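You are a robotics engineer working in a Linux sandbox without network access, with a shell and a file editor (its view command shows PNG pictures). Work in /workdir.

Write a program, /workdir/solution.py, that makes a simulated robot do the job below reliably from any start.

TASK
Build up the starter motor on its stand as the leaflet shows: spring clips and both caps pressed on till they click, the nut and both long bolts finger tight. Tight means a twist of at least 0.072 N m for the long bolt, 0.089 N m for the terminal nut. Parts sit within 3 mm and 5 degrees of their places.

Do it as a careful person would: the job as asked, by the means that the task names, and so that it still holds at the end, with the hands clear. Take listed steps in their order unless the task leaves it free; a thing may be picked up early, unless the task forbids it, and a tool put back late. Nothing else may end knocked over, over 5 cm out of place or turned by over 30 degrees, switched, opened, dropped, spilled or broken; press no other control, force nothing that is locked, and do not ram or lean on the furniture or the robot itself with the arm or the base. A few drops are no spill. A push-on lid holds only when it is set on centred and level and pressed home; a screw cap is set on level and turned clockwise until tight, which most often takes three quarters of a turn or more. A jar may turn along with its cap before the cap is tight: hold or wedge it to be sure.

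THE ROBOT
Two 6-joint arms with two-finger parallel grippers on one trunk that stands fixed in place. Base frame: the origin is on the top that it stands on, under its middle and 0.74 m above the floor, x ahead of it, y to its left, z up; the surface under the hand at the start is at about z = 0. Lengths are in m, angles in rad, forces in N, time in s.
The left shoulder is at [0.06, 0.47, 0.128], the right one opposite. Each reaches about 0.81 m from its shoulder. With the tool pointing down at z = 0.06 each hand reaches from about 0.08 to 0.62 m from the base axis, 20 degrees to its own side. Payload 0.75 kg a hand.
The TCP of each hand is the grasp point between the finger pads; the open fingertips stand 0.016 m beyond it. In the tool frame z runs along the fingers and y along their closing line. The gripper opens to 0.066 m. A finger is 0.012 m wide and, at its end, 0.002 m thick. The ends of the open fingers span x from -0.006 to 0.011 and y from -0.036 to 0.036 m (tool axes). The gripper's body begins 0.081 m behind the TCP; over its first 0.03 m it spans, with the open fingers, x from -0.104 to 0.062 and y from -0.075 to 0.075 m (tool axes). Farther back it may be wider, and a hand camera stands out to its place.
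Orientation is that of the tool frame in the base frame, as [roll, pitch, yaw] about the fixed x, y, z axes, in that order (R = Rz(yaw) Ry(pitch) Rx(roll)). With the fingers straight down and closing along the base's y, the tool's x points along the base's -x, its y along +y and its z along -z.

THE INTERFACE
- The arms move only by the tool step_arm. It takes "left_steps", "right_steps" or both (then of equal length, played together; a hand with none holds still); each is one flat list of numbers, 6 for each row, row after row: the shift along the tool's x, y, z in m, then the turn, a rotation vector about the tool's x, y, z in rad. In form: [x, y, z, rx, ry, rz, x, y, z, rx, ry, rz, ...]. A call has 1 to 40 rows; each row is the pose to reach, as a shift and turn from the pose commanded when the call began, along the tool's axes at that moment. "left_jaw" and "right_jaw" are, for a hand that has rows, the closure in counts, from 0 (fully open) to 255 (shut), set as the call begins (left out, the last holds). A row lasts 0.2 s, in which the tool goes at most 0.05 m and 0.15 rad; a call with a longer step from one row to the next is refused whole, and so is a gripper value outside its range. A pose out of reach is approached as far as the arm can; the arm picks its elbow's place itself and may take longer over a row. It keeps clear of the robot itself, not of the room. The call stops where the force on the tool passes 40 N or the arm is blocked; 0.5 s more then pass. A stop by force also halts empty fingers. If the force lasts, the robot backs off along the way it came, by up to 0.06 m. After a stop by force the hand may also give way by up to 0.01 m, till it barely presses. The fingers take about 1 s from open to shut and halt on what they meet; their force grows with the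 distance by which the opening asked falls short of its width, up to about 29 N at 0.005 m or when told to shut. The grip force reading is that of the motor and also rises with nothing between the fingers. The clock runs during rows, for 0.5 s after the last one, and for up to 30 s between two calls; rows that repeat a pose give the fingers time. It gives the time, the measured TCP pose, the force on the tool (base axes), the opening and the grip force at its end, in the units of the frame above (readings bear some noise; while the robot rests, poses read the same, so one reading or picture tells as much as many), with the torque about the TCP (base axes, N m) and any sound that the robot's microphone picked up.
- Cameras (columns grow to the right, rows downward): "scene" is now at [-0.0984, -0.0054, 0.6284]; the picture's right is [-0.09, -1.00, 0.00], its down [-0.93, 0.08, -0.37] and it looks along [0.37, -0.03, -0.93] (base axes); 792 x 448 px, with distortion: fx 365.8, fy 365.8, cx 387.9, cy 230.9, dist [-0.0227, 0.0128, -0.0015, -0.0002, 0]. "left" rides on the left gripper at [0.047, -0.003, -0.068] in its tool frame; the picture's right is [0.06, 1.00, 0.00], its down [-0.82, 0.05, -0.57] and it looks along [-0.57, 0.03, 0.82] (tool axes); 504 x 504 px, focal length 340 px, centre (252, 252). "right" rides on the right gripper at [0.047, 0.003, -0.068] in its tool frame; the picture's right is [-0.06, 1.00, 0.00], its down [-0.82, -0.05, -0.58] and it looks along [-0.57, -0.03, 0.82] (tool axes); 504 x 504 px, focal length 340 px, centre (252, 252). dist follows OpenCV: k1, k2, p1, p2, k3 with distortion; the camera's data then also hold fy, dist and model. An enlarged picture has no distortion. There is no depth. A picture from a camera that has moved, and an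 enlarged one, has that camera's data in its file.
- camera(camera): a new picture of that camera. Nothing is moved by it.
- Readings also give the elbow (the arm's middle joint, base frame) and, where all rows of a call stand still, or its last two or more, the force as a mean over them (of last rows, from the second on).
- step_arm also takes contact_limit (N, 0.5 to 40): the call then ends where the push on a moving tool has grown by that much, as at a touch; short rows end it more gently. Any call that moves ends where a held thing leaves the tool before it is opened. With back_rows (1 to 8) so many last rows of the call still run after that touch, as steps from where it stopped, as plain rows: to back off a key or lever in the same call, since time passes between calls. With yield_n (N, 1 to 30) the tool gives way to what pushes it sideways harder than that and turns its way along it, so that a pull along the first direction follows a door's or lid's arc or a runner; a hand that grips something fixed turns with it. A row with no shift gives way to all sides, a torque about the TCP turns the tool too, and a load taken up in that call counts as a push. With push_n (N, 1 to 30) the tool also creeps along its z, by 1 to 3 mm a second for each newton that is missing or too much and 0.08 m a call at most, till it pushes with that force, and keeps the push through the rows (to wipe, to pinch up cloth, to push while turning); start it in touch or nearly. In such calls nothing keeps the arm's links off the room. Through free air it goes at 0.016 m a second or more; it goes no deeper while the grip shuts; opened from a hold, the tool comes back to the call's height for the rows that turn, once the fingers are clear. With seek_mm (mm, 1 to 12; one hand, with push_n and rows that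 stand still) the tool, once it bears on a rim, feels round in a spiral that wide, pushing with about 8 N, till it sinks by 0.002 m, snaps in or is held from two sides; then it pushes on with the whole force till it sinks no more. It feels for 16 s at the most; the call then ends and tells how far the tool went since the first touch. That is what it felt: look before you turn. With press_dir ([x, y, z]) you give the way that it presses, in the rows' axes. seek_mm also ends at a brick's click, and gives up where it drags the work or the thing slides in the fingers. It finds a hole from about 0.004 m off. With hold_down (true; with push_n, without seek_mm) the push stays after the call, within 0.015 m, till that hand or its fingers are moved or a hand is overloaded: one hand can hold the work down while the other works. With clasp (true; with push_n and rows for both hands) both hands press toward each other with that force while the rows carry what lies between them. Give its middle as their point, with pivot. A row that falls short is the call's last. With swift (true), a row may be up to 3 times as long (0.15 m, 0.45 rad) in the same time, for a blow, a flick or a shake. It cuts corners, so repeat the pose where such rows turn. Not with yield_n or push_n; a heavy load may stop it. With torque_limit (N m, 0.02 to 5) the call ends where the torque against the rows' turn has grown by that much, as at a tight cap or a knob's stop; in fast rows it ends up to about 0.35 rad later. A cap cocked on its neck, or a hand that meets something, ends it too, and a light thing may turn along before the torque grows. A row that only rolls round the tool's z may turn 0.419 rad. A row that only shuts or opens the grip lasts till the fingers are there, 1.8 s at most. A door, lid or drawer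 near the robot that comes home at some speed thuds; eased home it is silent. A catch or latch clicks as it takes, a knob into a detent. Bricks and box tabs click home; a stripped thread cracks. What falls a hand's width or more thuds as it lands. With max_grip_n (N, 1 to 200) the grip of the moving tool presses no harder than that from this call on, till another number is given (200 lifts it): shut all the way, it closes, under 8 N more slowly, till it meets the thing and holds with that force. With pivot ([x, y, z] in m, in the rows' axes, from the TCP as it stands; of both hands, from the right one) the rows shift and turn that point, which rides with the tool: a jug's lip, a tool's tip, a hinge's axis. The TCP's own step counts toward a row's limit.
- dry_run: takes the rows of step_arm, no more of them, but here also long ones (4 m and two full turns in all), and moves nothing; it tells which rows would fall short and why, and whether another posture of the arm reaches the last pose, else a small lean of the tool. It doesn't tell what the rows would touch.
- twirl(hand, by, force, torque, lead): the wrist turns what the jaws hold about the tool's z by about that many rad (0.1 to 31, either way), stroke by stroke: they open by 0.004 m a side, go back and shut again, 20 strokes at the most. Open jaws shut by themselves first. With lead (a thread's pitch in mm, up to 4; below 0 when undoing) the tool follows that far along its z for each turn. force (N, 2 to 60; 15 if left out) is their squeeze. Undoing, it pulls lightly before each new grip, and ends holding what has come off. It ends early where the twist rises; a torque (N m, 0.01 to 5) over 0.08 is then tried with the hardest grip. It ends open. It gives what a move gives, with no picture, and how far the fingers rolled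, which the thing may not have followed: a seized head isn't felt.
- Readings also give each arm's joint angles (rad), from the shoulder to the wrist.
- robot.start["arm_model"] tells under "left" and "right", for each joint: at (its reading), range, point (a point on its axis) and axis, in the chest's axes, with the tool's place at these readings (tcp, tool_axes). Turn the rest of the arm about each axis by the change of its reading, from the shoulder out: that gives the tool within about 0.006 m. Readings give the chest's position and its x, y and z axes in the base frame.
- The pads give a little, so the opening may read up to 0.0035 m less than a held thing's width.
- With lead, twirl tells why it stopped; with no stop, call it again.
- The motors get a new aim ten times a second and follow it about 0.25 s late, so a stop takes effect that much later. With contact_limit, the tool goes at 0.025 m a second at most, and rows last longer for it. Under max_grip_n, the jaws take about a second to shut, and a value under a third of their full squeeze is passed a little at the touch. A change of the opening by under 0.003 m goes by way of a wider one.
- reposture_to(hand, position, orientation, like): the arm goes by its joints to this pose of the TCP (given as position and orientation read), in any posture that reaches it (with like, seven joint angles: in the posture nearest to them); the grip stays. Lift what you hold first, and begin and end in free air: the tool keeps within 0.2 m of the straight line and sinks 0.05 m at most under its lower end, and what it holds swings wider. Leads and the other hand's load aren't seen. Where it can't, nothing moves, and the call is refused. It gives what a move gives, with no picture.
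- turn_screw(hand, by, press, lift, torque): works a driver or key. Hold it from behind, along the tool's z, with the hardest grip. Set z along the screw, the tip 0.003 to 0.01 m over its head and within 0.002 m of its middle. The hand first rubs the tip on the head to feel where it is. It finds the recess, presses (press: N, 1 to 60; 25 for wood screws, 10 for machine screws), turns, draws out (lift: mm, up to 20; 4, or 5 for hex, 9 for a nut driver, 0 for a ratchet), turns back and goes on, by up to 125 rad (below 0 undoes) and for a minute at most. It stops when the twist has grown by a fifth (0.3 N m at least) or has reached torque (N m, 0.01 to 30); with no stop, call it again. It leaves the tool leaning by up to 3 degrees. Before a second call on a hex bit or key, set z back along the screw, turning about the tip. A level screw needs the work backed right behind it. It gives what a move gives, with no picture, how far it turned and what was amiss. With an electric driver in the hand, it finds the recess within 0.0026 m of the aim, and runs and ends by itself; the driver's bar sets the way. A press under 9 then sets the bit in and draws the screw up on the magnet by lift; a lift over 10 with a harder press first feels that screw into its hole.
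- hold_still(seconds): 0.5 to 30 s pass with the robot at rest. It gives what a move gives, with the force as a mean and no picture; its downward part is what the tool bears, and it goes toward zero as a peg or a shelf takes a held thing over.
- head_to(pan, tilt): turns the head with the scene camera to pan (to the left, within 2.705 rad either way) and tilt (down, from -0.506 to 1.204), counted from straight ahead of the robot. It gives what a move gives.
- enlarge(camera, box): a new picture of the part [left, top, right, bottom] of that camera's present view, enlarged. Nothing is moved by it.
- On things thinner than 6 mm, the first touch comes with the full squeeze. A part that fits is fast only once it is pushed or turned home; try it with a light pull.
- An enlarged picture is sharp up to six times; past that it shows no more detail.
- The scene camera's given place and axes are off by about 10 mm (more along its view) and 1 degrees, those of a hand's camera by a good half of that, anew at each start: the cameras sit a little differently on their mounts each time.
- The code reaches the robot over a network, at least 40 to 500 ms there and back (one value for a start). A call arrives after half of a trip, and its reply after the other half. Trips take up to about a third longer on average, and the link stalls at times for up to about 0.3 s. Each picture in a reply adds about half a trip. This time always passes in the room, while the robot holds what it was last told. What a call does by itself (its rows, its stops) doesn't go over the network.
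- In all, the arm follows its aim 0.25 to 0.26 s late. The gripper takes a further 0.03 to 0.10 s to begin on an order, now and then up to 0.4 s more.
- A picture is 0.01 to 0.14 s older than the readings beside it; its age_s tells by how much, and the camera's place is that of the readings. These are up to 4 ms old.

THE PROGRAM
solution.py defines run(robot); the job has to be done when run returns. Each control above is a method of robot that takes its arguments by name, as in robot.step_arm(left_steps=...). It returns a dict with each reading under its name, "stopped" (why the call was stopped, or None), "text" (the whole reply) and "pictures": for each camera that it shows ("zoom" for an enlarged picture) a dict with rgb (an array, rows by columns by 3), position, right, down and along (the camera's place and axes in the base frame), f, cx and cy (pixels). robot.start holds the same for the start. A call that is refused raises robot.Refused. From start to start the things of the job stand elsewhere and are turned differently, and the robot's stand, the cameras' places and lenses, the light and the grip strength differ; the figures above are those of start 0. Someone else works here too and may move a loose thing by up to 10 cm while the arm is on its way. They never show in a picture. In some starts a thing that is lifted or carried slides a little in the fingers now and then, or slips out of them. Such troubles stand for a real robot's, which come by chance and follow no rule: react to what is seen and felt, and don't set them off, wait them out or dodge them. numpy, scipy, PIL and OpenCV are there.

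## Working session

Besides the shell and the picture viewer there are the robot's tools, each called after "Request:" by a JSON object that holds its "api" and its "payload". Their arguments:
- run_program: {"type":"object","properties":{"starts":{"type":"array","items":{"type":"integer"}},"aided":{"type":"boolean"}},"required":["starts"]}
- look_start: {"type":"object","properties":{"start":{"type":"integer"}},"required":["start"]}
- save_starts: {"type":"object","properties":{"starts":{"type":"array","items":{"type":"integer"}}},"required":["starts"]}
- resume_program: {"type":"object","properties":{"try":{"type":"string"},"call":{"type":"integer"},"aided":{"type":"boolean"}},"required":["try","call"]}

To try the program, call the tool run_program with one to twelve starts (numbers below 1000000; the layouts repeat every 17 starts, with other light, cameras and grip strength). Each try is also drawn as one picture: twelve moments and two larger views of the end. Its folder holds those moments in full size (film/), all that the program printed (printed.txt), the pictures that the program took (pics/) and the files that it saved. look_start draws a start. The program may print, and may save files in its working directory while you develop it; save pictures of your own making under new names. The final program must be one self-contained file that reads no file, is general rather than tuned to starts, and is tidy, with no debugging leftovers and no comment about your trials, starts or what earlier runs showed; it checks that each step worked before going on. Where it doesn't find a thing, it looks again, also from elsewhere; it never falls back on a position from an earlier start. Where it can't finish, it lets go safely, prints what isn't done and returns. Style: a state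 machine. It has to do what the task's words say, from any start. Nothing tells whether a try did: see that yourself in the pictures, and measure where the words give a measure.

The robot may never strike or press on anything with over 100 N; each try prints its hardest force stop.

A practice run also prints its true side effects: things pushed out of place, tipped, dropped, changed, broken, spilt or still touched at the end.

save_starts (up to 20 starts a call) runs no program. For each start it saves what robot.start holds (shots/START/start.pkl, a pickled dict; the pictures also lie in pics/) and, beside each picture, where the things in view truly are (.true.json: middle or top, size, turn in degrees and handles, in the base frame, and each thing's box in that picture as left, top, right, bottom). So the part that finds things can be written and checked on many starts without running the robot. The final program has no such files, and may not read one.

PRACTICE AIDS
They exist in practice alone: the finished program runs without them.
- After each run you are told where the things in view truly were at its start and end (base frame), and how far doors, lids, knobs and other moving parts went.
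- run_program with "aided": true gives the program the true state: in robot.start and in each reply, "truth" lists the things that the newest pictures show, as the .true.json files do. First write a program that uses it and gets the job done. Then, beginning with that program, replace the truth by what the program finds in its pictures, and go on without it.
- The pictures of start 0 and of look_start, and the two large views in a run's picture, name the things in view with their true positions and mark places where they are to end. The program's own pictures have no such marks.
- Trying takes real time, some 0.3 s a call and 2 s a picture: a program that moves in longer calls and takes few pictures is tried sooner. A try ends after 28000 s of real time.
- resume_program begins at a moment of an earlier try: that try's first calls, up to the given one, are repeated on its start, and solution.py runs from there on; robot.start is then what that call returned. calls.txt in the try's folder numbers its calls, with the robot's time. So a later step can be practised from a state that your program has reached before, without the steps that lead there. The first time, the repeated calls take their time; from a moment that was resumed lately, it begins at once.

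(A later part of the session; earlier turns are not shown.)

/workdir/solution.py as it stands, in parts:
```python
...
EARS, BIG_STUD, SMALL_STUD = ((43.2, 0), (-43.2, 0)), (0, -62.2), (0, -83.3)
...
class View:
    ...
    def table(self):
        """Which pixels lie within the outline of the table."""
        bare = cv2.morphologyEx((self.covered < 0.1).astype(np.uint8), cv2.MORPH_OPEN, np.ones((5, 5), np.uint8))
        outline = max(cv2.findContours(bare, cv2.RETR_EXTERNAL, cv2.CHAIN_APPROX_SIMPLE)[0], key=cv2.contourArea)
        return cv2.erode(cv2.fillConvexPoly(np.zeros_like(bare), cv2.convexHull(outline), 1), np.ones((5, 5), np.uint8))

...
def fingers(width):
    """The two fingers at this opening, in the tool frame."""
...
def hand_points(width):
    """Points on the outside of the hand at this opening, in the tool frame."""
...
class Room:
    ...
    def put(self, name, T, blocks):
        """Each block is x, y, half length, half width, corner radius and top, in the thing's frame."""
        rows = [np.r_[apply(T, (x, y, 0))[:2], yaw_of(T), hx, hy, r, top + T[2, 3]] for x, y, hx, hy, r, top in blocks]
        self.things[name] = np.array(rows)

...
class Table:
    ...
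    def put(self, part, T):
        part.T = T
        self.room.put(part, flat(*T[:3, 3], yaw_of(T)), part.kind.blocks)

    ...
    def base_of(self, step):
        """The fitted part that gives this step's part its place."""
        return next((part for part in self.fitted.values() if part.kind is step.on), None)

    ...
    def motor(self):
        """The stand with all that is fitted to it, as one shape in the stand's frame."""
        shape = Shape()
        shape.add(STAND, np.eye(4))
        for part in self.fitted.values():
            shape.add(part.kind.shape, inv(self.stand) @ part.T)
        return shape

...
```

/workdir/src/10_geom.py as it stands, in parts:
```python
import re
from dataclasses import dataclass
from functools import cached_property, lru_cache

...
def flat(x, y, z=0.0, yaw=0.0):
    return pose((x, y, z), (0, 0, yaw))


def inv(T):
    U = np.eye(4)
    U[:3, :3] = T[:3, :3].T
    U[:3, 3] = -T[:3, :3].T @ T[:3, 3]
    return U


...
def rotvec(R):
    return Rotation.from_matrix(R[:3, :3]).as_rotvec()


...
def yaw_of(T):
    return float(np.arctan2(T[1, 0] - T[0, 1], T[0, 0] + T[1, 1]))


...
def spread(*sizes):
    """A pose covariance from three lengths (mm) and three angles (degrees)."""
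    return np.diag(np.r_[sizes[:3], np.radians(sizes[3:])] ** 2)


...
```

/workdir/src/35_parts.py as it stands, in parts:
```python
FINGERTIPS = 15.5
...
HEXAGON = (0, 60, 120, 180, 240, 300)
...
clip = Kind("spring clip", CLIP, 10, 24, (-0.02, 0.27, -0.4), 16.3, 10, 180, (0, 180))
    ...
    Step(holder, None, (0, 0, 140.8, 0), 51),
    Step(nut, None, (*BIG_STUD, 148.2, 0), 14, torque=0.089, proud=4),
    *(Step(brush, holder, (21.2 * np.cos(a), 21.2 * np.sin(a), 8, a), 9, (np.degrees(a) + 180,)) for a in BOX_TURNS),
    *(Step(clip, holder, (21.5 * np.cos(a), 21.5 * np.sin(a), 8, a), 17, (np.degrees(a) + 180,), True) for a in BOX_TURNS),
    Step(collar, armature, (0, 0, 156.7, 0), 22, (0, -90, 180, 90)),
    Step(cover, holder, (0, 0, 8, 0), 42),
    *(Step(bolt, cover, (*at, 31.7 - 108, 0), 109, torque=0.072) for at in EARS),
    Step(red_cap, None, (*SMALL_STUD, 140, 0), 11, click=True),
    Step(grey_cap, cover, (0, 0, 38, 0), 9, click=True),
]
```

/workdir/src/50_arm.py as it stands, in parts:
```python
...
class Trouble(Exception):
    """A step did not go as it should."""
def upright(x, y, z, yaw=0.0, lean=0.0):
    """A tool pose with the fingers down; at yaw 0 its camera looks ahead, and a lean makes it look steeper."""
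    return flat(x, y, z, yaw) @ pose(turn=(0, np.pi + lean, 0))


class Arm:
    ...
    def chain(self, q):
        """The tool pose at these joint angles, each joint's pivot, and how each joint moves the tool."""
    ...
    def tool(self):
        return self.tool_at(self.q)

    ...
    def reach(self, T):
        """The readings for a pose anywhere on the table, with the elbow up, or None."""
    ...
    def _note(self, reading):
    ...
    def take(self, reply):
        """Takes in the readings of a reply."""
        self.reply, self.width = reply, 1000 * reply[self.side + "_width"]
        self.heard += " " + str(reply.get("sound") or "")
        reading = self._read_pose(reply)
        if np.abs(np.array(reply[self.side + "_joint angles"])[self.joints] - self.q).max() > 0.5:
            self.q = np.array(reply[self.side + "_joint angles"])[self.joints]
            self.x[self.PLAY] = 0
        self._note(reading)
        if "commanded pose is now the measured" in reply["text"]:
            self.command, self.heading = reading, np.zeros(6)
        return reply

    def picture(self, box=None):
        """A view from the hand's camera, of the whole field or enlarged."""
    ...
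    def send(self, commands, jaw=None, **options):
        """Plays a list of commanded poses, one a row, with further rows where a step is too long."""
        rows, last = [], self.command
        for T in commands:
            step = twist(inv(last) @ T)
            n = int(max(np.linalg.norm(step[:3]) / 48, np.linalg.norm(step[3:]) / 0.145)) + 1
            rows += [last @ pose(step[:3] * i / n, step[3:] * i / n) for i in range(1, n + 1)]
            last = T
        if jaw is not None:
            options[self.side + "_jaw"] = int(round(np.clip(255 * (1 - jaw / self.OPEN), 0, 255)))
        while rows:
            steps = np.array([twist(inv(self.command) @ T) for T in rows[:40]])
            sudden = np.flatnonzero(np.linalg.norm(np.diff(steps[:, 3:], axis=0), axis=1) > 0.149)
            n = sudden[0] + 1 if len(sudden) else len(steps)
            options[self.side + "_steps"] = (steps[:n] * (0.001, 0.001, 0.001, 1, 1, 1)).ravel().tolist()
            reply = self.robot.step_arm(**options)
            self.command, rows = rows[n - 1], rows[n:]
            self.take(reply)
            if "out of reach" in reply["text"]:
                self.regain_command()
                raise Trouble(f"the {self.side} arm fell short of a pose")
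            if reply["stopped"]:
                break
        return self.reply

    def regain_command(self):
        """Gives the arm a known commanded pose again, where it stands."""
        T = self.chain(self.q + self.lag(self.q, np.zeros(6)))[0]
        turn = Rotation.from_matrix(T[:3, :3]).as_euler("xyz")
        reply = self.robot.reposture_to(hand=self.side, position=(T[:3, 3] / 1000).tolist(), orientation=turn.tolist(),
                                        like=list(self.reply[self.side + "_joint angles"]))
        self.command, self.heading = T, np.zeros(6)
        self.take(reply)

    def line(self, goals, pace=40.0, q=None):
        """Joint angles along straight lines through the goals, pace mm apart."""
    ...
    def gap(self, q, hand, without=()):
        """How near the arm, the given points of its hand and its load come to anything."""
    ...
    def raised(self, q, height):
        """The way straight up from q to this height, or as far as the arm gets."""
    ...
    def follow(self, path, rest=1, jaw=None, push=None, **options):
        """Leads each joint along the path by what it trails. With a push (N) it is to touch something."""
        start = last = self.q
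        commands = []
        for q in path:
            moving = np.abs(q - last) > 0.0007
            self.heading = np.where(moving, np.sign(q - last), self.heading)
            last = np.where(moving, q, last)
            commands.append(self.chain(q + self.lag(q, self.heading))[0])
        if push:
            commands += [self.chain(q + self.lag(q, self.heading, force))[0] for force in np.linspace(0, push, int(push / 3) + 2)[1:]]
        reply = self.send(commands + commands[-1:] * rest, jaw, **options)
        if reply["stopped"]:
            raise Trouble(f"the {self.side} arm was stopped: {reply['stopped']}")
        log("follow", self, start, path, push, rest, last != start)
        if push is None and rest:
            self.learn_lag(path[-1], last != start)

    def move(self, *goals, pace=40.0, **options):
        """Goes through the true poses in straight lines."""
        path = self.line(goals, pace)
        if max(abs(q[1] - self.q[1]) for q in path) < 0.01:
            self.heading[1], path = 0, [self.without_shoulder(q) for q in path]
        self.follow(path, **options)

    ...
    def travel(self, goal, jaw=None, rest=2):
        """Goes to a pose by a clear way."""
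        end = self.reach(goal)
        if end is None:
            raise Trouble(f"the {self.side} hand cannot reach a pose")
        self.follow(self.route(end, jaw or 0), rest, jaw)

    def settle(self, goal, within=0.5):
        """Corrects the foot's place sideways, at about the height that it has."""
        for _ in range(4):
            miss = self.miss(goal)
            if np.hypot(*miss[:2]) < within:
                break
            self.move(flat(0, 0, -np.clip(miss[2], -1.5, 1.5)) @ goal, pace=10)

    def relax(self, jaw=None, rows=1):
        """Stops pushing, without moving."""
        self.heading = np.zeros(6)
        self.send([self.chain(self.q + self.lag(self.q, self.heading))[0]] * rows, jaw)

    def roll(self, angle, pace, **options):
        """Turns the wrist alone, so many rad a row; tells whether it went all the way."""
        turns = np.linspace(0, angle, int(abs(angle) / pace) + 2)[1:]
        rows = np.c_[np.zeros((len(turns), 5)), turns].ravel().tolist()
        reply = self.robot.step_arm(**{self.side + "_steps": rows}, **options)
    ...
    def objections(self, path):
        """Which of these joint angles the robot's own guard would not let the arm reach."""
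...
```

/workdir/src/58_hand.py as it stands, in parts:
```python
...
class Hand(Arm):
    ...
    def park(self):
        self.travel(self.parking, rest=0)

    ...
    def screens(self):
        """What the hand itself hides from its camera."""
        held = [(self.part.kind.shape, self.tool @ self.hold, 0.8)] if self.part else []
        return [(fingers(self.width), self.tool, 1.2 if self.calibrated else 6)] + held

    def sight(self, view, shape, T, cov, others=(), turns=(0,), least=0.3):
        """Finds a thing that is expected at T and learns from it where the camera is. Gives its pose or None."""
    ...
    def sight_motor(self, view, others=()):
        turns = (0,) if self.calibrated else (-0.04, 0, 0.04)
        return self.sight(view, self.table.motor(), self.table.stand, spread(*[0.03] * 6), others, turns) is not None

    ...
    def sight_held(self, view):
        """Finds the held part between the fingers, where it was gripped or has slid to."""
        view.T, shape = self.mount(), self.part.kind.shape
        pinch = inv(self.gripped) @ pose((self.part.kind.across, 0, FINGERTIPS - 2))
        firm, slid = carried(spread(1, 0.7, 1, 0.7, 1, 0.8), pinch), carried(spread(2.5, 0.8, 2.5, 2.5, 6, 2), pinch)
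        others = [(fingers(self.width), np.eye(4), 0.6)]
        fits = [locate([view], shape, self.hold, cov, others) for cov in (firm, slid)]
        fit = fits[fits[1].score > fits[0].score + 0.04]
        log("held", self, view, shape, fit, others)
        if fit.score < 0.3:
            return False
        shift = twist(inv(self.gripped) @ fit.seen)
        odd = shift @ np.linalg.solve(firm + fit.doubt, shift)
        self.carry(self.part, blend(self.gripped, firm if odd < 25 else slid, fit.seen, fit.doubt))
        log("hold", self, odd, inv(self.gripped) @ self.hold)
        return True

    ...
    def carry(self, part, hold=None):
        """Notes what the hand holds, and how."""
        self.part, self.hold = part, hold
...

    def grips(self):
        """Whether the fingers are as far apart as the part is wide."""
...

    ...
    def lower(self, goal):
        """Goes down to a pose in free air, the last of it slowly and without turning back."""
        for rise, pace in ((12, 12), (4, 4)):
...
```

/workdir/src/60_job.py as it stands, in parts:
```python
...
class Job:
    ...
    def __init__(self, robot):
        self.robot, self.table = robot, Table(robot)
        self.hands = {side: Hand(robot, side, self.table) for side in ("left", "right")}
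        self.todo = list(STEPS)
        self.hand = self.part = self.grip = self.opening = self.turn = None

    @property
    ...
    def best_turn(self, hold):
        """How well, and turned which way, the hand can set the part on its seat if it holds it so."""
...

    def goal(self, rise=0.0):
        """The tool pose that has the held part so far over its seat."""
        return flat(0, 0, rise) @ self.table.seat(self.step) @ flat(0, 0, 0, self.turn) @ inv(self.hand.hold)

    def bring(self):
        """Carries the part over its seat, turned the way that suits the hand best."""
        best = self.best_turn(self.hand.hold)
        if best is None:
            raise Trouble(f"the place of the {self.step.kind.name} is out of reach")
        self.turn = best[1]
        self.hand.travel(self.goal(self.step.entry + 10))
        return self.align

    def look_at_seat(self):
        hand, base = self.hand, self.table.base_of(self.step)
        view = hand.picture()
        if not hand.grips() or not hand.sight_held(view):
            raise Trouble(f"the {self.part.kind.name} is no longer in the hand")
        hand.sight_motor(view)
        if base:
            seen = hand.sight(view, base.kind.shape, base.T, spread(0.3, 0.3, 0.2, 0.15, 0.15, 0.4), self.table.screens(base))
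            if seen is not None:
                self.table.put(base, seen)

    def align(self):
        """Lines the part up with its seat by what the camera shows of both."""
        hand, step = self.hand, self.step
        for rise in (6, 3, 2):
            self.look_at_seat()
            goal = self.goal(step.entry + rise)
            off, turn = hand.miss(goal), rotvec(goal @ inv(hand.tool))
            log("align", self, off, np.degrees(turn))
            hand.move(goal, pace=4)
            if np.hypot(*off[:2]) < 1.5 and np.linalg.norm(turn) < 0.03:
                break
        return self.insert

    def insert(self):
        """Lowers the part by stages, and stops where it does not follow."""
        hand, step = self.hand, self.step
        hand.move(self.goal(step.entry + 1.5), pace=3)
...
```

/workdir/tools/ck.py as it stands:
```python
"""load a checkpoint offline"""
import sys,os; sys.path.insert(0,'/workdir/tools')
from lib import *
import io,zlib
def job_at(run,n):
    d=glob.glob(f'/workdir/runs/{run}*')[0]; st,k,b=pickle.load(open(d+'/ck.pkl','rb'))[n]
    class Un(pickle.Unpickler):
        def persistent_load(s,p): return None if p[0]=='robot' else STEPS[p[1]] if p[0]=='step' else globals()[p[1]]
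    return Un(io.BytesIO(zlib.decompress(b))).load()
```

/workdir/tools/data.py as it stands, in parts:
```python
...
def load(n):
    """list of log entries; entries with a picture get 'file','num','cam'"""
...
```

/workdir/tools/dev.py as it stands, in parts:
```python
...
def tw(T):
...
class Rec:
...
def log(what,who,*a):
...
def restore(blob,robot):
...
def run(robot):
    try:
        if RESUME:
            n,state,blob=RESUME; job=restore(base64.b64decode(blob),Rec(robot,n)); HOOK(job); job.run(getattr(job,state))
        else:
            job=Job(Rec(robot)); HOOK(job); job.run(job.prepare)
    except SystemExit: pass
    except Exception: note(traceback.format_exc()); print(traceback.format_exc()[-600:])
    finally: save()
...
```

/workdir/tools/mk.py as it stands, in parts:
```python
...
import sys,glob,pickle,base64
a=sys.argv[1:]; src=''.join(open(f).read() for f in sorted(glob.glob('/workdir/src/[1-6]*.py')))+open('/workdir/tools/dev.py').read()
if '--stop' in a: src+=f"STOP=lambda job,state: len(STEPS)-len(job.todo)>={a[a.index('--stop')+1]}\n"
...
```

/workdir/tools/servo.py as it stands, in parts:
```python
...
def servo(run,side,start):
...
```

```bash
cd /workdir && cat runs/016_start1/note.txt | cut -c1-200
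```

```text
224 [309s] TIGHTEN 
225   guard every row is in reach
225   free [7, 7, 6, 6, 6, 6, 6, 6, 6, 6, 6, 7, 7, 7, 7, 6, 6, 6, 6, 6, 6, 6, 6, 6, 7] []
229   lowered [ 0.1 -0.  -1.8]
230   gripped 12.0 [ 0.1  0.2 -0.6] [0.03, 0.06, -0.01]
232   rolled 5.1 12.0 [ 0.6 -0.3  0.4] [-0.22, 0.12, 0.04]                                                                           
236   gripped 12.3 [0.5 0.  1.2] [-0.33, 0.15, 0.04]
237   rolled 5.2 12.3 [ 0.7 -0.2  1.8] [-0.4, 0.03, 0.06]                                                                               
241   gripped 12.1 [0.9 0.1 1.7] [-0.32, 0.17, 0.06]
242   rolled 5.2 12.1 [0.9 0.4 2.7] [-0.36, -0.02, 0.07]                                                                                   
246   gripped 12.2 [1.6 0.4 2.8] [-0.27, 0.15, 0.04]
247   rolled 5.2 12.1 [1.  1.2 3.6] [-0.34, -0.08, 0.01]                                                                                       
251   gripped 12.0 [1.2 0.6 3.6] [-0.27, 0.16, 0.05]
252   rolled 5.2 12.0 [0.7 0.8 4.5] [0.25, 0.02, 0.03]                                                                                           
256   gripped 12.1 [ 0.3 -0.1  4.6] [0.44, -0.01, 0.04]
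257   rolled 5.2 12.1 [ 0.5 -0.2  5.4] [-0.03, 0.1, 0.02]                                                                                               
261   gripped 12.0 [0.3 0.1 4.9] [-0.29, 0.12, 0.04]
262   rolled 5.2 12.0 [ 0.6 -0.1  5.6] [-0.26, 0.15, 0.06]                                                                                                   
266   gripped 12.1 [1.  0.2 5.3] [-0.08, 0.11, 0.02]
267 STOPPED step_arm stopped in row 9 (right hand): the torque grew by the amount asked; the commanded pose is now the measured one
267   said: stopped in row 9 (right hand): the torque grew by the amount asked; the commanded pose is now the measured one
267   rolled 1.5 12.2 [0.8 0.4 5.4] [0.09, 0.08, -0.15]                                                                                                       
268   twisted -4.0 12.1 [0.15, 0.18, 0.02]                                                                                                        
269   twisted 3.6 12.1 [0.07, 0.13, 0.14]                                                                                                         
270   twisted 11.1 12.2 [-0.45, 0.23, 0.15]                                                                                                          
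271   twisted 6.9 12.2 [-0.05, 0.0, 0.17]                                                                                                           
275   gripped 11.8 [ 0.5 -0.2  4. ] [0.02, -0.07, -0.09]
276 STOPPED step_arm stopped in row 2 (right hand): the torque grew by the amount asked; the commanded pose is now the measured one
276   said: stopped in row 2 (right hand): the torque grew by the amount asked; the commanded pose is now the measured one
276   rolled 0.1 11.9 [ 0.3 -0.2  4. ] [0.22, 0.03, -0.04]                                                                                                               
277   twisted -2.0 11.8 [0.26, -0.22, -0.03]                                                                                                                
278   twisted 6.0 11.8 [0.12, 0.13, 0.18]                                                                                                                 
279   twisted 3.1 11.8 [0.32, -0.2, 0.21]                                                                                                                  
280   twisted 14.0 11.9 [0.42, 0.0, 0.2]                                                                                                                   
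284   gripped 12.2 [ 0.5 -0.1  3.3] [-0.3, 0.08, -0.02]
285 STOPPED step_arm stopped in row 2 (right hand): the torque grew by the amount asked; the commanded pose is now the measured one
285   said: stopped in row 2 (right hand): the torque grew by the amount asked; the commanded pose is now the measured one
285   rolled 0.0 12.4 [ 0.1 -0.7  3.2] [0.29, -0.15, -0.01]                                                                                                                       
286   twisted -10.6 12.3 [0.3, -0.2, 0.02]                                                                                                                        
287   twisted 2.0 12.3 [0.0, -0.11, 0.21]                                                                                                                         
288   twisted 8.0 12.3 [0.09, -0.13, 0.26]                                                                                                                          
289   twisted 16.6 12.3 [-0.3, 0.04, 0.21]                                                                                                                           
293     sight motor 0.56 478 [ 0.   1.8 -0.5 -0.1  0.  -0. ] ± [0.2 0.2 0.2 0.1 0.1]
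293     sight NUT 0.67 156 [-0.5  1.8 -4.   0.  -0.4 -7. ] ± [0.3 0.6 1.2 1.1 0.8]
293   verify felt [ 0.6  1.3  2.8  0.   0.  77. ] seen [  0.1   1.1  -1.4   0.1  -0.3 110. ] TRUE h holder [ -1.5 -19. ] z[141, 157] yaw -90.0 tilt 0
293 [431s] BOOK 
293 [431s] CHOOSE brush
293 [431s] APPROACH 
293   grip 13.5
294   guard every row is in reach
296     sight BRUSH 0.76 148 [ 0.3 -0.4 -0.1  0.   0.1  0.4] ± [0.5 0.1 1.3 0.6 0.7]
296   part [ 0.3 -0.4 -0.   0.   0.   0.4] [ -21.2 -306.1   -0. ] 134 TRUE er brush [ -21.5 -307. ] z[0, 16] yaw -46.0 tilt 0
296 [437s] GRASP 
299   lowered [-2.2  0.7 -0.5]
300   grasped 6.7
301   lifted [-3.9 -1.3 -2.8]
302     held BRUSH 0.79 40 [ 0.6 -0.3 -0.6 -0.3  0.5  0.5] ± [0.5 0.4 0.8 3.8 0.6]
302   hold 2.1 [ 0.4 -0.3 -0.4 -0.3  0.4  0.4]
302 [444s] BRING 
303 [450s] ALIGN 
304     held BRUSH 0.59 44 [-0.6  0.5  0.6 -0.4  1.4  0.7] ± [0.5 0.4 0.8 2.3 0.6]
304   hold 5.7 [-0.1  0.3  0.3 -0.5  1.4  0.8]
304     sight motor 0.61 539 [ 0.5  0.4 -0.4  0.1 -0.  -0. ] ± [0.1 0.1 0.3 0.1 0.1]
304     sight HOLDER 0.59 177 [-0.  -0.2 -0.5  0.  -0.   0.1] ± [0.1 0.2 0.5 0.5 0.4]
304   align [ 2.9 -1.5 -8.7] [-1.1  1.2 -1.8]
306     held BRUSH 0.63 43 [-0.1 -0.2  0.3 -0.7  0.   0.9] ± [0.5 0.3 0.8 2.4 0.6]
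306   hold 7.8 [-0.   0.1  0.4 -0.8  1.1  1.1]
306     sight motor 0.62 517 [ 0.2  0.1 -0.1  0.  -0.  -0. ] ± [0.1 0.1 0.3 0.1 0.1]
306     sight HOLDER 0.61 171 [-0.  -0.1 -0.3  0.  -0.   0.1] ± [0.2 0.2 0.6 0.7 0.8]
306   align [ 1.8 -0.1 -7. ] [-0.2 -0.1 -0.7]
308     held BRUSH 0.78 41 [-0.1 -0.1  0.5 -0.1 -0.4  0.2] ± [0.5 0.3 0.8 3.5 0.6]
308   hold 2.9 [ 0.  -0.1  0.7 -0.3  0.5  0.6]
308     sight motor 0.61 511 [ 0.1  0.1  0.1 -0.  -0.  -0. ] ± [0.1 0.1 0.2 0.1 0.1]
308     sight HOLDER 0.64 146 [-0.1 -0.1 -0.2  0.   0.   0. ] ± [0.2 0.2 0.7 0.7 0.9]
308   align [-0.4 -0.4  1.3] [0.8 0.1 0.1]
309 [456s] INSERT 
314   entry [-0.1  0.4 -0.6]
315   stage 4.5 [ 0.1 -1.1 -3.6]
316   stage 0.0 [ 0.1 -1.2 -7.9]
317   pushed 3 [-0.1 -0.9 -8. ] [-2.1, -7.8, 7.3] 6.9  
318   pushed 6 [ 0.8  0.5 -6.4] [5.7, 15.7, 24.6] 6.9   
319 [468s] RELEASE 
322 [472s] VERIFY 
323     sight motor 0.58 630 [ 0.1  0.2 -0.2  0.  -0.  -0. ] ± [0.1 0.1 0.3 0.1 0.1]
323     sight BRUSH 0.62 148 [-1.7  0.2  4.6 -0.2  0.1  2.2] ± [0.7 0.1 1.3 0.6 2.5]
323   verify felt [-1.1 -0.5  6.6  0.6 -0.5  0.8] seen [-0.2  0.3  9.9  0.8 -0.4  2.9] TRUE er brush [12.5 14. ] z[154, 173] yaw 50.0 tilt 18
323 [472s] BOOK 
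323 [472s] CHOOSE brush
```

```bash
cd /workdir && python tools/show.py 016_start1 308 319 323 --sc 3 --crop 520 --raw && cp /tmp/a.png /tmp/b.png && python tools/show.py 016_start1 308 293 323 --sc 3 --crop 520 && python -c "
import cv2,numpy as np
cv2.imwrite('/tmp/a.png',np.vstack([cv2.imread('/tmp/b.png'),cv2.imread('/tmp/a.png')]))"
```

```text
mismatch 18 19
mismatch 18 19
```

View /tmp/a.png

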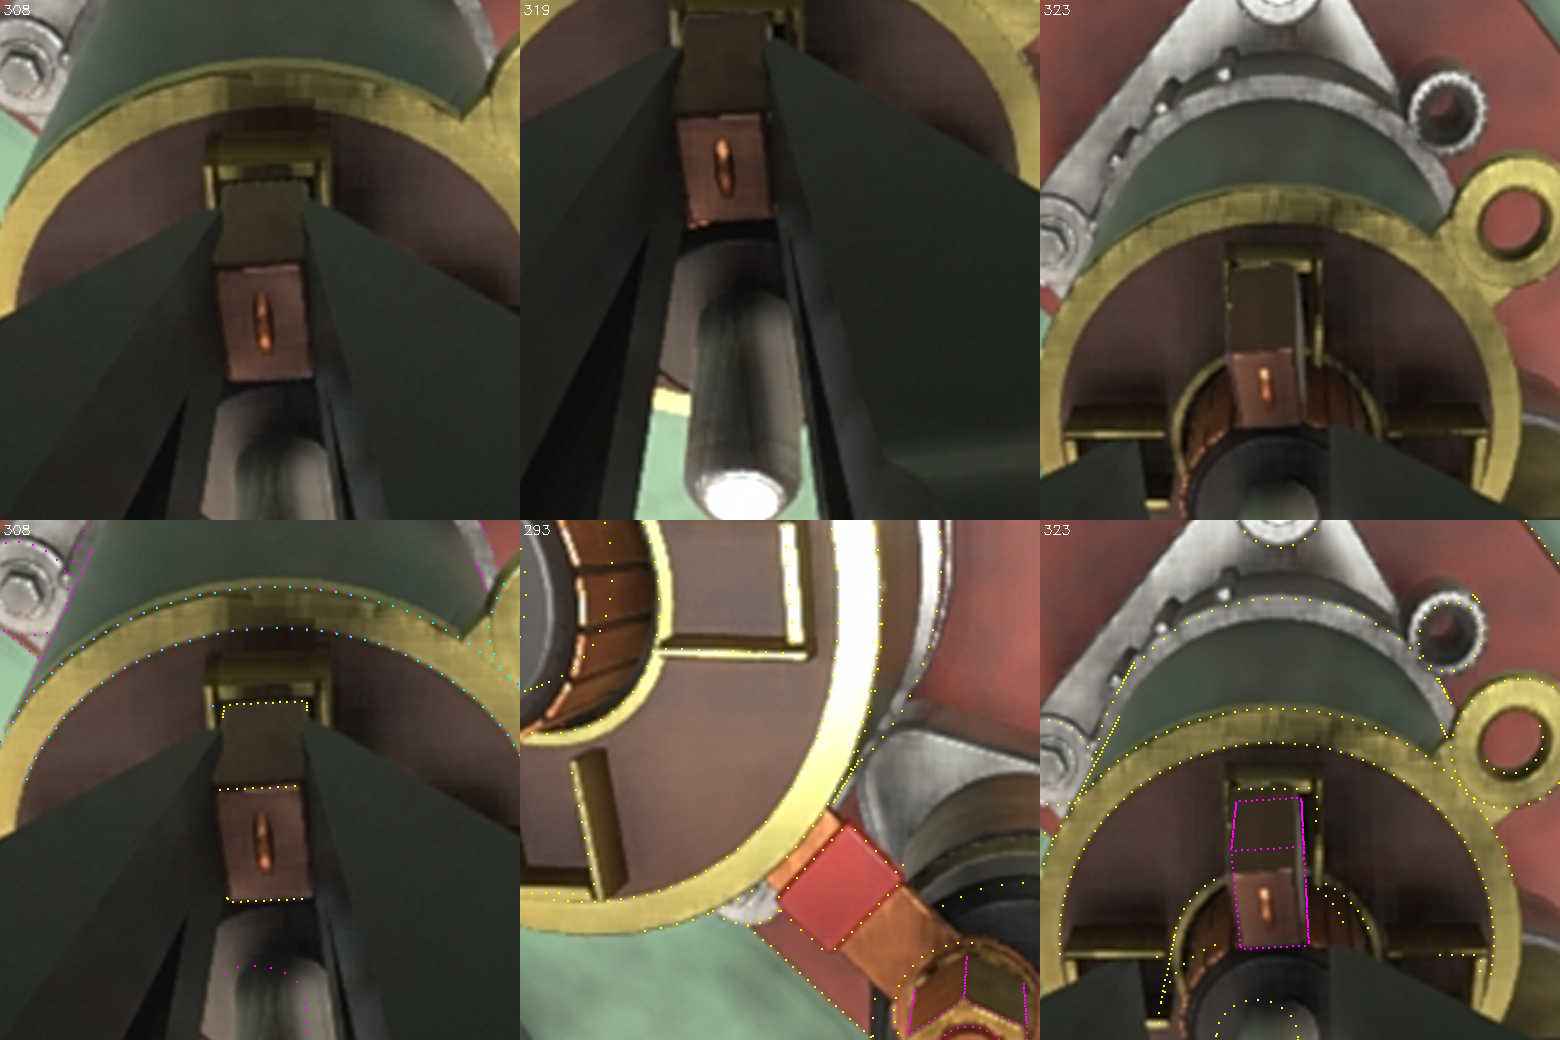

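```bash
cd /workdir && python - <<'E'
exec(open('/workdir/tools/ck.py').read())
np.set_printoptions(precision=1,suppress=True,linewidth=200)
j=job_at('016_start1',293); h=j.hand
for s in pickle.load(open('runs/016_start1/servo.pkl','rb')):
    T=h.chain(s['q'])[0]; G=h.chain(s['path'][-1])[0]
    print(s['n'],s['push'],'err q',1e3*(s['path'][-1]-s['q']),'tool-frame',tw(inv(T)@G),'hd',s['heading'].astype(int),'trim',1e3*s['trim'][:,0])
L=load('/workdir/runs/016_start1')
for e in L:
    if 266<=e['n']<=272: print(e['n'],np.array(e['reply'].get('right_position',0))*1e3,np.array(e['reply'].get('right_joint angles',0))*1e3,e['reply'].get('right_ft_force'))
E
```

```text
226 None err q [-1.4 -0.3 -0.3  3.5 -1.5 -5.7] tool-frame [ 0.1 -0.3 -0.2  0.2 -0.1 -0.2] hd [ 1 -1  1 -1 -1 -1] trim [ 0.3 -6.4  0.4  1.1  1.  -1.3]
227 None err q [-1.4  0.3  4.   1.6 -1.6  1.4] tool-frame [-0.1  0.6  1.3 -0.1 -0.2  0.2] hd [-1  0  1  1 -1 -1] trim [-0.1 -6.3  0.3  2.2  0.7 -2.6]
228 None err q [ 1.7 -0.3 -1.8 -4.3  0.9  1.4] tool-frame [ 0.2 -0.1 -0.7 -0.1  0.2 -0. ] hd [-1  0  1  1 -1  1] trim [-0.6 -6.1  1.   2.6  0.5 -2.3]
229 None err q [ 1.  -0.5  6.6 -2.7 -7.5  0.7] tool-frame [ 0.1  0.1  1.8 -0.   0.2 -0. ] hd [ 1  0  1 -1 -1  1] trim [-0.2 -6.1  0.7  1.6  0.6 -1.9]
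231 3 err q [-0.  -0.1 -0.3  0.   0.3  1. ] tool-frame [-0.  -0.  -0.1  0.   0.   0.1] hd [0 0 0 0 0 0] trim [ 0.1 -6.1  1.6  0.7 -0.1 -1.8]
292 None err q [-0.8  3.6 -6.9 -1.6  1.7 14.5] tool-frame [ 1.5  0.1 -0.5 -0.1  0.1  0.9] hd [ 0  0 -1  0  1  0] trim [ 0.1 -5.3  1.4  0.6 -0.1 -1.6]
295 None err q [23.8 11.9  7.3 -7.2 -5.2 43.5] tool-frame [-2.9  3.   4.3 -0.7  0.5  0.9] hd [-1  1  1  1 -1  1] trim [ 0.1 -5.2 -0.3  0.6  0.3 -1.6]
297 None err q [21.5  0.6  4.7 -9.7 -4.3 37.9] tool-frame [-2.5  1.6  1.3  0.   0.5  0.6] hd [ 1  1  1 -1 -1  1] trim [ 1.5 -0.3  1.1 -1.2 -0.6 -0.2]
298 None err q [19.   0.4  2.8 -9.8  0.6 45.1] tool-frame [-2.   1.8  0.8 -0.1  0.5  1.1] hd [ 1  1  1 -1 -1  1] trim [ 3.1 -0.1  1.9 -3.2 -1.3  1.1]
299 None err q [13.6 -0.4  2.8 -2.9 -2.4 35.3] tool-frame [-2.1  1.1  0.6  0.   0.1  1.1] hd [ 1  1  1 -1 -1  1] trim [ 4.3  0.   2.4 -4.7 -1.2  2.2]
301 None err q [14.9  7.6  5.4 -2.6  1.4 34.4] tool-frame [-1.9  3.3  2.8 -0.8  0.3  1. ] hd [ 1 -1 -1 -1  1  1] trim [ 4.9 -0.1  2.5 -4.9 -1.4  2.9]
303 None err q [-11.4   4.3   4.8   8.7  -5.3  17.4] tool-frame [ 2.3  3.4  3.6  0.4 -0.4  1.6] hd [ 1 -1  1 -1 -1 -1] trim [ 6.2  3.2  3.9 -5.6 -1.1  4.1]
305 None err q [-5.7  8.8 -2.   5.9 -5.8  0.9] tool-frame [ 2.7  0.7  3.8  0.3 -0.2  0.3] hd [-1  1 -1  1  1  1] trim [ 5.1  4.3  4.7 -4.2 -1.9  5.9]
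307 None err q [ -2.2   1.4 -10.    5.5   5.6   8. ] tool-frame [ 0.4 -0.2 -2.3  0.4  0.   0.5] hd [-1  0  1 -1 -1  1] trim [ 3.2  7.4  4.2 -2.  -2.9  5.9]
309 None err q [-0.4  1.6  9.  -0.9 -8.  16.2] tool-frame [ 0.5  0.3  3.5 -0.1 -0.1  1. ] hd [-1 -1  1  1 -1 -1] trim [ 2.6  7.3  2.4 -0.6 -2.   6.9]
310 None err q [ 1.7  2.2  1.2 -0.7 -0.8  6.5] tool-frame [-0.2 -0.7  1.5 -0.1 -0.1  0.3] hd [-1  0  1 -1 -1  1] trim [ 2.5  7.8  3.7 -0.8 -2.8  8.3]
311 None err q [-5.1  0.4 -3.4 -1.7  1.3 -0.4] tool-frame [ 1.5  2.5 -0.8 -0.   0.1  0.3] hd [ 1  0  1 -1 -1  1] trim [ 2.5  7.7  3.9 -1.  -2.9  9.4]
312 None err q [ 3.7 -0.6  1.1 -1.7 -2.1 -0.7] tool-frame [-0.5 -1.5  0.  -0.1  0.1 -0.2] hd [-1  0  1 -1 -1  1] trim [ 1.   7.7  3.8 -1.  -2.9  9.2]
313 None err q [-2.4  0.7 -0.9 -1.7 -0.8  0.2] tool-frame [ 1.   1.2  0.1 -0.1  0.1  0.2] hd [ 1  0  1 -1 -1  1] trim [ 1.9  7.6  3.8 -1.4 -3.1  9.2]
314 None err q [-2.4 -0.4  0.1  6.1 -1.7 -2.6] tool-frame [ 0.3 -0.1 -0.2  0.4 -0.  -0.1] hd [-1  0  1 -1 -1  1] trim [ 1.3  7.6  3.8 -1.7 -3.2  9.2]
315 0 err q [-0.6  8.1 -1.8 -0.4  7.1  9.5] tool-frame [-0.4  0.7  3.5 -0.3 -0.7  0.6] hd [-1  0  1  1 -1 -1] trim [ 0.7  7.5  3.7 -0.5 -3.3  9. ]
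316 0 err q [ 0.6 14.1  2.4 -3.4  4.1  3.6] tool-frame [-0.3  0.7  7.8 -0.7 -1.   0.2] hd [-1  0  1  1 -1  1] trim [ 0.7  7.3  3.7 -0.5 -3.3  8.8]
317 3 err q [ 0.8 12.6  5.2 -2.8  0.4 -3.3] tool-frame [-0.1  0.4  7.9 -0.6 -0.9 -0.2] hd [-1  1 -1 -1  1  1] trim [ 0.7  7.3  3.6 -0.5 -3.2  8.8]
318 6 err q [-3.3 14.7 -3.7  4.6  1.4  8.4] tool-frame [ 1.4  0.3  6.3 -0.1 -0.8  0.7] hd [ 1  1  1 -1  1 -1] trim [ 0.7  7.2  3.6 -0.5 -3.2  8.7]
322 None err q [-3.1  5.1 -4.4 -0.5  3.7  3.7] tool-frame [ 0.9  1.4  1.3 -0.1 -0.2  0.4] hd [ 0  1 -1  0  1 -1] trim [ 0.6  6.4  3.2 -0.4 -2.8  7.7]
mismatch 18 19
266 [184.7 -59.7 167.2] [ 1272.   251.     0.  1442.     7.  1456. -2286.] [1.8, 3.7, 0.7]
267 [184.9 -59.9 167.1] [1274.  253.    0. 1442.    3. 1457. -754.] [0.8, -2.1, -0.2]
268 [184.9 -59.9 167.1] [1274.  253.    0. 1442.    2. 1457. -759.] [-0.5, -2.6, -0.5]
269 [184.9 -59.9 167.1] [1274.  253.    0. 1442.    2. 1457. -756.] [-0.1, -2.1, 0.2]
270 [184.9 -59.9 167. ] [1274.  253.    0. 1442.    2. 1456. -744.] [3.8, 8.8, 9.6]
271 [184.9 -59.9 167. ] [1274.  253.    0. 1442.    2. 1456. -737.] [1.3, 3.2, 0.6]
272 [184.9 -59.6 167.2] [1274.  251.    0. 1442.    3. 1454. -752.] [4.8, 13.1, 2.1]
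```

```bash
cd /workdir
python - <<'E'
def sub(f,a,b):
    s=open(f).read(); assert a in s,(f,a); open(f,'w').write(s.replace(a,b,1))
A='/workdir/src/50_arm.py'; H='/workdir/src/58_hand.py'; P='/workdir/src/35_parts.py'
sub(A,'''        self._note(reading)
        if "commanded pose is now the measured" in reply["text"]:
            self.command, self.heading = reading, np.zeros(6)
        return reply
''','''        self._note(reading)
        if reply["stopped"]:
            self.command = reading
        return reply
''')
sub(A,'''            if "out of reach" in reply["text"]:
                self.regain_command()
                raise Trouble(f"the {self.side} arm fell short of a pose")
            if reply["stopped"]:
                break
        return self.reply
''','''            if reply["stopped"] or "out of reach" in reply["text"]:
                self.regain_command()
                raise Trouble(f"the {self.side} arm stopped short: {reply['stopped'] or 'out of reach'}")
''')
sub(A,'''        reply = self.robot.reposture_to(hand=self.side, position=(T[:3, 3] / 1000).tolist(), orientation=turn.tolist(),
                                        like=list(self.reply[self.side + "_joint angles"]))
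        self.command, self.heading = T, np.zeros(6)
        self.take(reply)
''','''        self.heading = np.zeros(6)
        with suppress(self.robot.Refused):
            reply = self.robot.reposture_to(hand=self.side, position=(T[:3, 3] / 1000).tolist(), orientation=turn.tolist(),
                                            like=list(self.reply[self.side + "_joint angles"]))
            self.command = T
            self.take(reply)
''')
sub(A,'''        reply = self.send(commands + commands[-1:] * rest, jaw, **options)
        if reply["stopped"]:
            raise Trouble(f"the {self.side} arm was stopped: {reply['stopped']}")
''','''        self.send(commands + commands[-1:] * rest, jaw, **options)
''')
sub(A,'''        if "out of reach" in reply["text"]:
            self.regain_command()
        return not reply["stopped"]
''','''        if reply["stopped"] or "out of reach" in reply["text"]:
            self.regain_command()
            return False
        return True
''')
sub(A,'''        self.heard += " " + str(reply.get("sound") or "")
''','''        self.heard += "".join(line for line in reply["text"].splitlines() if line.startswith(("sound", "heard")))
''')
sub('/workdir/src/10_geom.py','import re\n','import re\nfrom contextlib import suppress\n')
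sub(H,'''        others = [(fingers(self.width), np.eye(4), 0.6)]
''','''        others = [(fingers(self.width), np.eye(4), 0.6), (self.table.motor(), inv(self.tool) @ self.table.stand, 0)]
''')
sub(H,'''        log("held", self, view, shape, fit, others)''','''        log("held", self, view, shape, fit, others[:1])''')
sub(P,"(*BIG_STUD, 148.2, 0), 14, torque=0.089, proud=4)","(*BIG_STUD, 147.2, 0), 15, torque=0.089, proud=5)")
sub(P,"21.2 * np.cos(a), 21.2 * np.sin(a), 8, a), 9,","20.1 * np.cos(a), 20.1 * np.sin(a), 8, a), 8.5,")
sub(P,"(np.degrees(a) + 180,), True)","(np.degrees(a) + 180,), True, proud=5)")
sub(P,"109, torque=0.072)","109, torque=0.072, proud=8)")
sub(P,"140, 0), 11, click=True)","140, 0), 11, click=True, proud=5)")
sub(P,"38, 0), 9, click=True)","38, 0), 9, click=True, proud=5)")
J='/workdir/src/60_job.py'; s=open(J).read()
s=s.replace('''        self.hand = self.part = self.grip = self.opening = self.turn = None
''','''        self.hand = self.part = self.grip = self.opening = self.turn = self.level = None
        self.misses, self.aim, self.failures = [], np.zeros(2), 0
''')
i=s.index('    def goal(self')
s=s[:i]+'''    def goal(self, rise=0.0):
        """The tool pose that has the held part so far over its seat."""
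        return flat(*self.aim, rise) @ self.table.seat(self.step) @ flat(0, 0, 0, self.turn) @ inv(self.hand.hold)

    def height(self):
        """How far over its seat the held part is."""
        return -self.hand.miss(self.goal())[2]

    def bring(self):
        """Carries the part over its seat, turned the way that suits the hand best."""
        best = self.best_turn(self.hand.hold)
        if best is None:
            raise Trouble(f"the place of the {self.step.kind.name} is out of reach")
        self.turn, self.level, self.misses, self.aim = best[1], self.step.entry, [], np.zeros(2)
        self.hand.travel(self.goal(self.level + 9))
        return self.align

    def look_at_seat(self):
        hand, base = self.hand, self.table.base_of(self.step)
        view = hand.picture()
        if not hand.grips() or not hand.sight_held(view):
            raise Trouble(f"the {self.part.kind.name} is no longer in the hand")
        hand.sight_motor(view)
        if base:
            seen = hand.sight(view, base.kind.shape, base.T, spread(0.3, 0.3, 0.1, 0.1, 0.1, 0.4), self.table.screens(base))
            if seen is not None:
                self.table.put(base, flat(*seen[:2, 3], base.T[2, 3], yaw_of(seen)))

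    def align(self):
        """Lines the part up with its seat by what the camera shows of both."""
        hand = self.hand
        for _ in range(3):
            self.look_at_seat()
            goal = self.goal(self.level + 4)
            off, turn = hand.miss(goal), rotvec(goal @ inv(hand.tool))
            log("align", self, off, np.degrees(turn))
            if np.hypot(*off[:2]) < 1.5 and abs(off[2]) < 4 and np.linalg.norm(turn) < 0.03:
                break
            hand.move(goal, pace=4)
        return self.insert

    def insert(self):
        """Lowers the part by stages, and stops where it does not follow."""
        hand, step = self.hand, self.step
        above, first = self.goal(self.level + 1.8), max(self.level - 4.5, step.proud)
        hand.move(above, pace=3)
        hand.settle(above)
        log("entry", self, hand.miss(above))
        for rise in np.linspace(first, step.proud, int((first - step.proud) / 7 + 1.9)):
            last = rise <= step.proud
            hand.move(self.goal(rise), pace=3, push=0)
            log("stage", self, rise, hand.miss(self.goal(rise)))
            if rise + 3 * (not last) - 1 * last < self.height() < rise + 6.5:
                hand.move(self.goal(rise), pace=3, push=3)
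                log("pushed", self, rise, hand.miss(self.goal(rise)))
            if self.height() > rise + (1.8 if last else 2.8):
                return self.back_off
        hand.sight_held(hand.picture())
        log("down", self, self.height())
        if self.height() > step.proud + 2.2:
            return self.back_off
        return self.press if step.click else self.release

    def back_off(self):
        """The part bears on a rim: lifts it off, and aims where the opening most likely is."""
        hand = self.hand
        self.misses.append(self.aim - hand.miss(self.goal())[:2])
        if len(self.misses) > 7:
            raise Trouble(f"the {self.part.kind.name} does not go in")
        self.level = self.height() if self.height() < self.step.entry - 10 else max(self.height(), self.step.entry)
        places = np.mgrid[-2:2.1:0.2, -2:2.1:0.2].reshape(2, -1).T
        chance = np.exp(-0.5 * (places ** 2).sum(1) / 0.7 ** 2)
        for miss in self.misses:
            chance *= 1 - 0.8 * np.exp(-0.5 * ((places - miss) ** 2).sum(1) / 0.5 ** 2)
        self.aim = places[chance.argmax()]
        log("missed", self, self.misses[-1], self.level, self.aim)
        hand.move(self.goal(self.level + 4), pace=3)
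        return self.align

    def press(self):
        """Presses the part home, ever harder, till it clicks."""
        hand = self.hand
        hand.heard = ""
        for force in (4, 8, 12, 16, 20, 25):
            hand.move(flat(0, 0, -1) @ hand.tool, pace=3, push=force)
            log("pressed", self, force, hand.miss(self.goal()), hand.reply[hand.side + "_ft_force"], hand.width, hand.heard)
            if "click" in hand.heard:
                break
        hand.sight_held(hand.picture())
        log("down", self, self.height())
        return self.release

    def release(self):
        hand, part = self.hand, self.part
        hand.relax()
        T = hand.tool @ hand.hold
        hand.carry(None)
        hand.relax(jaw=part.kind.width + 9)
        self.table.put(part, T)
        hand.move(flat(0, 0, max(35, part.kind.height - part.kind.tips + 10)) @ hand.tool, pace=10, rest=2)
        return self.verify

    def verify(self):
        hand, part, step = self.hand, self.part, self.step
        view = hand.picture()
        hand.sight_motor(view, [(part.kind.shape, part.T, 1.5)])
        seen = hand.sight(view, part.kind.shape, part.T, spread(0.8, 0.8, 1.5, 1, 1, 2), self.table.screens(part))
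        seat = self.table.seat(step) @ flat(0, 0, 0, self.turn)
        log("verify", self, seat, part.T, seen)
        if seen is None:
            seen = seat
        self.table.put(part, flat(*(seat[:2, 3] + np.clip((seen - seat)[:2, 3], -1.2, 1.2)), seat[2, 3], yaw_of(seen)))
        return self.tighten if step.torque else self.book

    def tighten(self):
        """Screws the part down, stroke by stroke, with the hand on its axis."""
        hand, part, step = self.hand, self.part, self.step
        kind = part.kind
        goals = [part.T @ upright(0, 0, kind.tips + FINGERTIPS + step.proud + 1, turn) for turn in np.radians(HEXAGON)]
        goal = min((goal for goal in goals if hand.reach(goal) is not None), key=lambda goal: hand.reach(goal)[5])
        q = hand.reach(goal)
        turns = np.linspace(-2.95, 2.95, 25)
        log("free", self, [round(hand.gap(np.r_[q[:5], t], hand_points(kind.width + 9), (part,))) for t in turns], hand.objections([np.r_[q[:5], t] for t in turns]))
        hand.travel(flat(0, 0, 25) @ goal, kind.width + 9)
        hand.lower(goal)
        hand.settle(goal)
        tight = False
        for stroke in range(20):
            hand.relax(jaw=0)
            start = hand.q[5]
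            log("gripped", self, hand.width, hand.miss(goal))
            hand.move(hand.tool, push=2)
            free = hand.roll(2.95 - start, 0.2, torque_limit=0.12)
            log("rolled", self, hand.q[5] - start, hand.width, hand.miss(goal), hand.reply[hand.side + "_wrist_torque"], hand.heard)
            for _ in range(0 if free else 6):
                start = hand.q[5]
                hand.roll(0.015, 0.015)
                twist_felt = hand.reply[hand.side + "_wrist_torque"][2]
                log("twisted", self, 1000 * (hand.q[5] - start), hand.width, hand.reply[hand.side + "_wrist_torque"], hand.heard)
                tight |= twist_felt > step.torque + 0.07
                if twist_felt > step.torque + 0.12:
                    break
            hand.relax(jaw=kind.width + 9)
            if tight:
                break
            hand.roll(-np.floor((hand.q[5] + 2.98) / (np.pi / 3)) * np.pi / 3, 0.41)
        hand.move(flat(0, 0, 30) @ hand.tool, pace=10, rest=2)
        view = hand.picture()
        hand.sight_motor(view, [(part.kind.shape, part.T, 1.5)])
        seen = hand.sight(view, kind.shape, part.T, spread(0.3, 0.3, 3, 0.5, 0.5, 8), self.table.screens(part), kind.turns(10))
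        log("verify", self, self.table.seat(step), part.T, seen)
        if seen is not None:
            self.table.put(part, flat(*part.T[:3, 3], yaw_of(seen)))
        return self.book

    def book(self):
        self.table.fitted[self.todo.pop(0)] = self.part
        self.failures = 0
        return self.choose

    def recover(self, trouble):
        log("trouble", self, trouble)
        self.failures += 1
        hand = self.hand
        if self.failures > 2 or hand is None or hand.part and hand.grips():
            return None
        hand.carry(None)
        hand.relax(jaw=max(hand.width, self.opening or 0))
        hand.follow(hand.raised(hand.q, hand.tool[2, 3] + 50) or [hand.q])
        return self.survey

    def finish(self):
        for hand in self.hands.values():
            hand.park()
'''
open(J,'w').write(s)
sub('/workdir/tools/dev.py',"job=restore(base64.b64decode(blob),Rec(robot,n)); HOOK(job)","job=restore(base64.b64decode(blob),Rec(robot,n)); job.__dict__={**dict(misses=[],aim=np.zeros(2),failures=0,level=None),**job.__dict__}; HOOK(job)")
E
cat > /tmp/x.py <<'E'
def HOOK(job):
    job.hands['right'].regain_command(); job.hands['right'].trim[:]=0
E
python tools/mk.py --resume 016_start1 293 --extra /tmp/x.py; grep -n "^29[2-4]" runs/016_start1/calls.txt; python -m pyflakes solution.py 2>/dev/null | head
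```

```text
/workdir/runs/016_start1 293 approach 6
292:292 431.0 s step_arm
293:293 431.1 s camera
294:294 432.2 s dry_run
```

Request:
{"api": "resume_program", "payload": {"try": "016_start1", "call": 293, "aided": true}}

```text
start 1: the program ran to its end; ended at 527 s after 79 calls; force stops 0; side effects: sm armature is still touched; sm brush is still touched; picture: runs/017_start1/film.png
truly, at the start (base frame, m): drive pinion middle [0.257, 0.17, 0.022], turned -73.0 degrees; round centre plate middle [0.367, 0.274, 0.01], turned -84.0 degrees; field housing middle [0.158, 0.142, 0.032], turned -91.0 degrees; small armature middle [0.26, -0.253, 0.093], turned -90.0 degrees; strapped brush holder middle [0.165, 0.311, 0.008], turned -84.0 degrees; thrust collar middle [-0.004, 0.076, 0.004], turned -67.0 degrees; eared end cover middle [0.044, 0.286, 0.023], turned -96.0 degrees; copper brush middle [0.196, -0.233, 0.008], turned -78.0 degrees; copper brush middle [0.085, -0.149, 0.008], turned -93.0 degrees; copper brush middle [0.164, -0.302, 0.008], turned -46.0 degrees; copper brush middle [0.116, -0.37, 0.008], turned -108.0 degrees; spring clip middle [0.178, -0.153, 0.012], turned -48.0 degrees; spring clip middle [0.158, -0.198, 0.012], turned -55.0 degrees; spring clip middle [0.124, -0.337, 0.012], turned -106.0 degrees; spring clip middle [0.175, -0.4, 0.012], turned -127.0 degrees; long bolt middle [0.26, -0.31, 0.063], turned -90.0 degrees
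truly, at the end (base frame, m): field housing middle [0.184, 0.004, 0.114], turned -109.0 degrees; small armature middle [0.185, 0.004, 0.101], turned -70.0 degrees; strapped brush holder middle [0.184, -0.014, 0.149], turned -90.0 degrees; thrust collar middle [-0.004, 0.076, 0.004], turned -67.0 degrees; eared end cover middle [0.044, 0.286, 0.023], turned -96.0 degrees; copper brush middle [0.196, -0.233, 0.008], turned -78.0 degrees; copper brush middle [0.085, -0.149, 0.008], turned -93.0 degrees; copper brush middle [0.199, 0.02, 0.161], turned 46.0 degrees; copper brush middle [0.116, -0.37, 0.008], turned -108.0 degrees; spring clip middle [0.178, -0.153, 0.012], turned -48.0 degrees; spring clip middle [0.158, -0.198, 0.012], turned -55.0 degrees; spring clip middle [0.124, -0.337, 0.012], turned -106.0 degrees; spring clip middle [0.175, -0.4, 0.012], turned -127.0 degrees; long bolt middle [0.26, -0.31, 0.063], turned -90.0 degrees; long bolt middle [0.26, -0.35, 0.063], turned -90.0 degrees; steel dust cap middle [-0.019, -0.24, 0.006], turned -87.0 degrees
```

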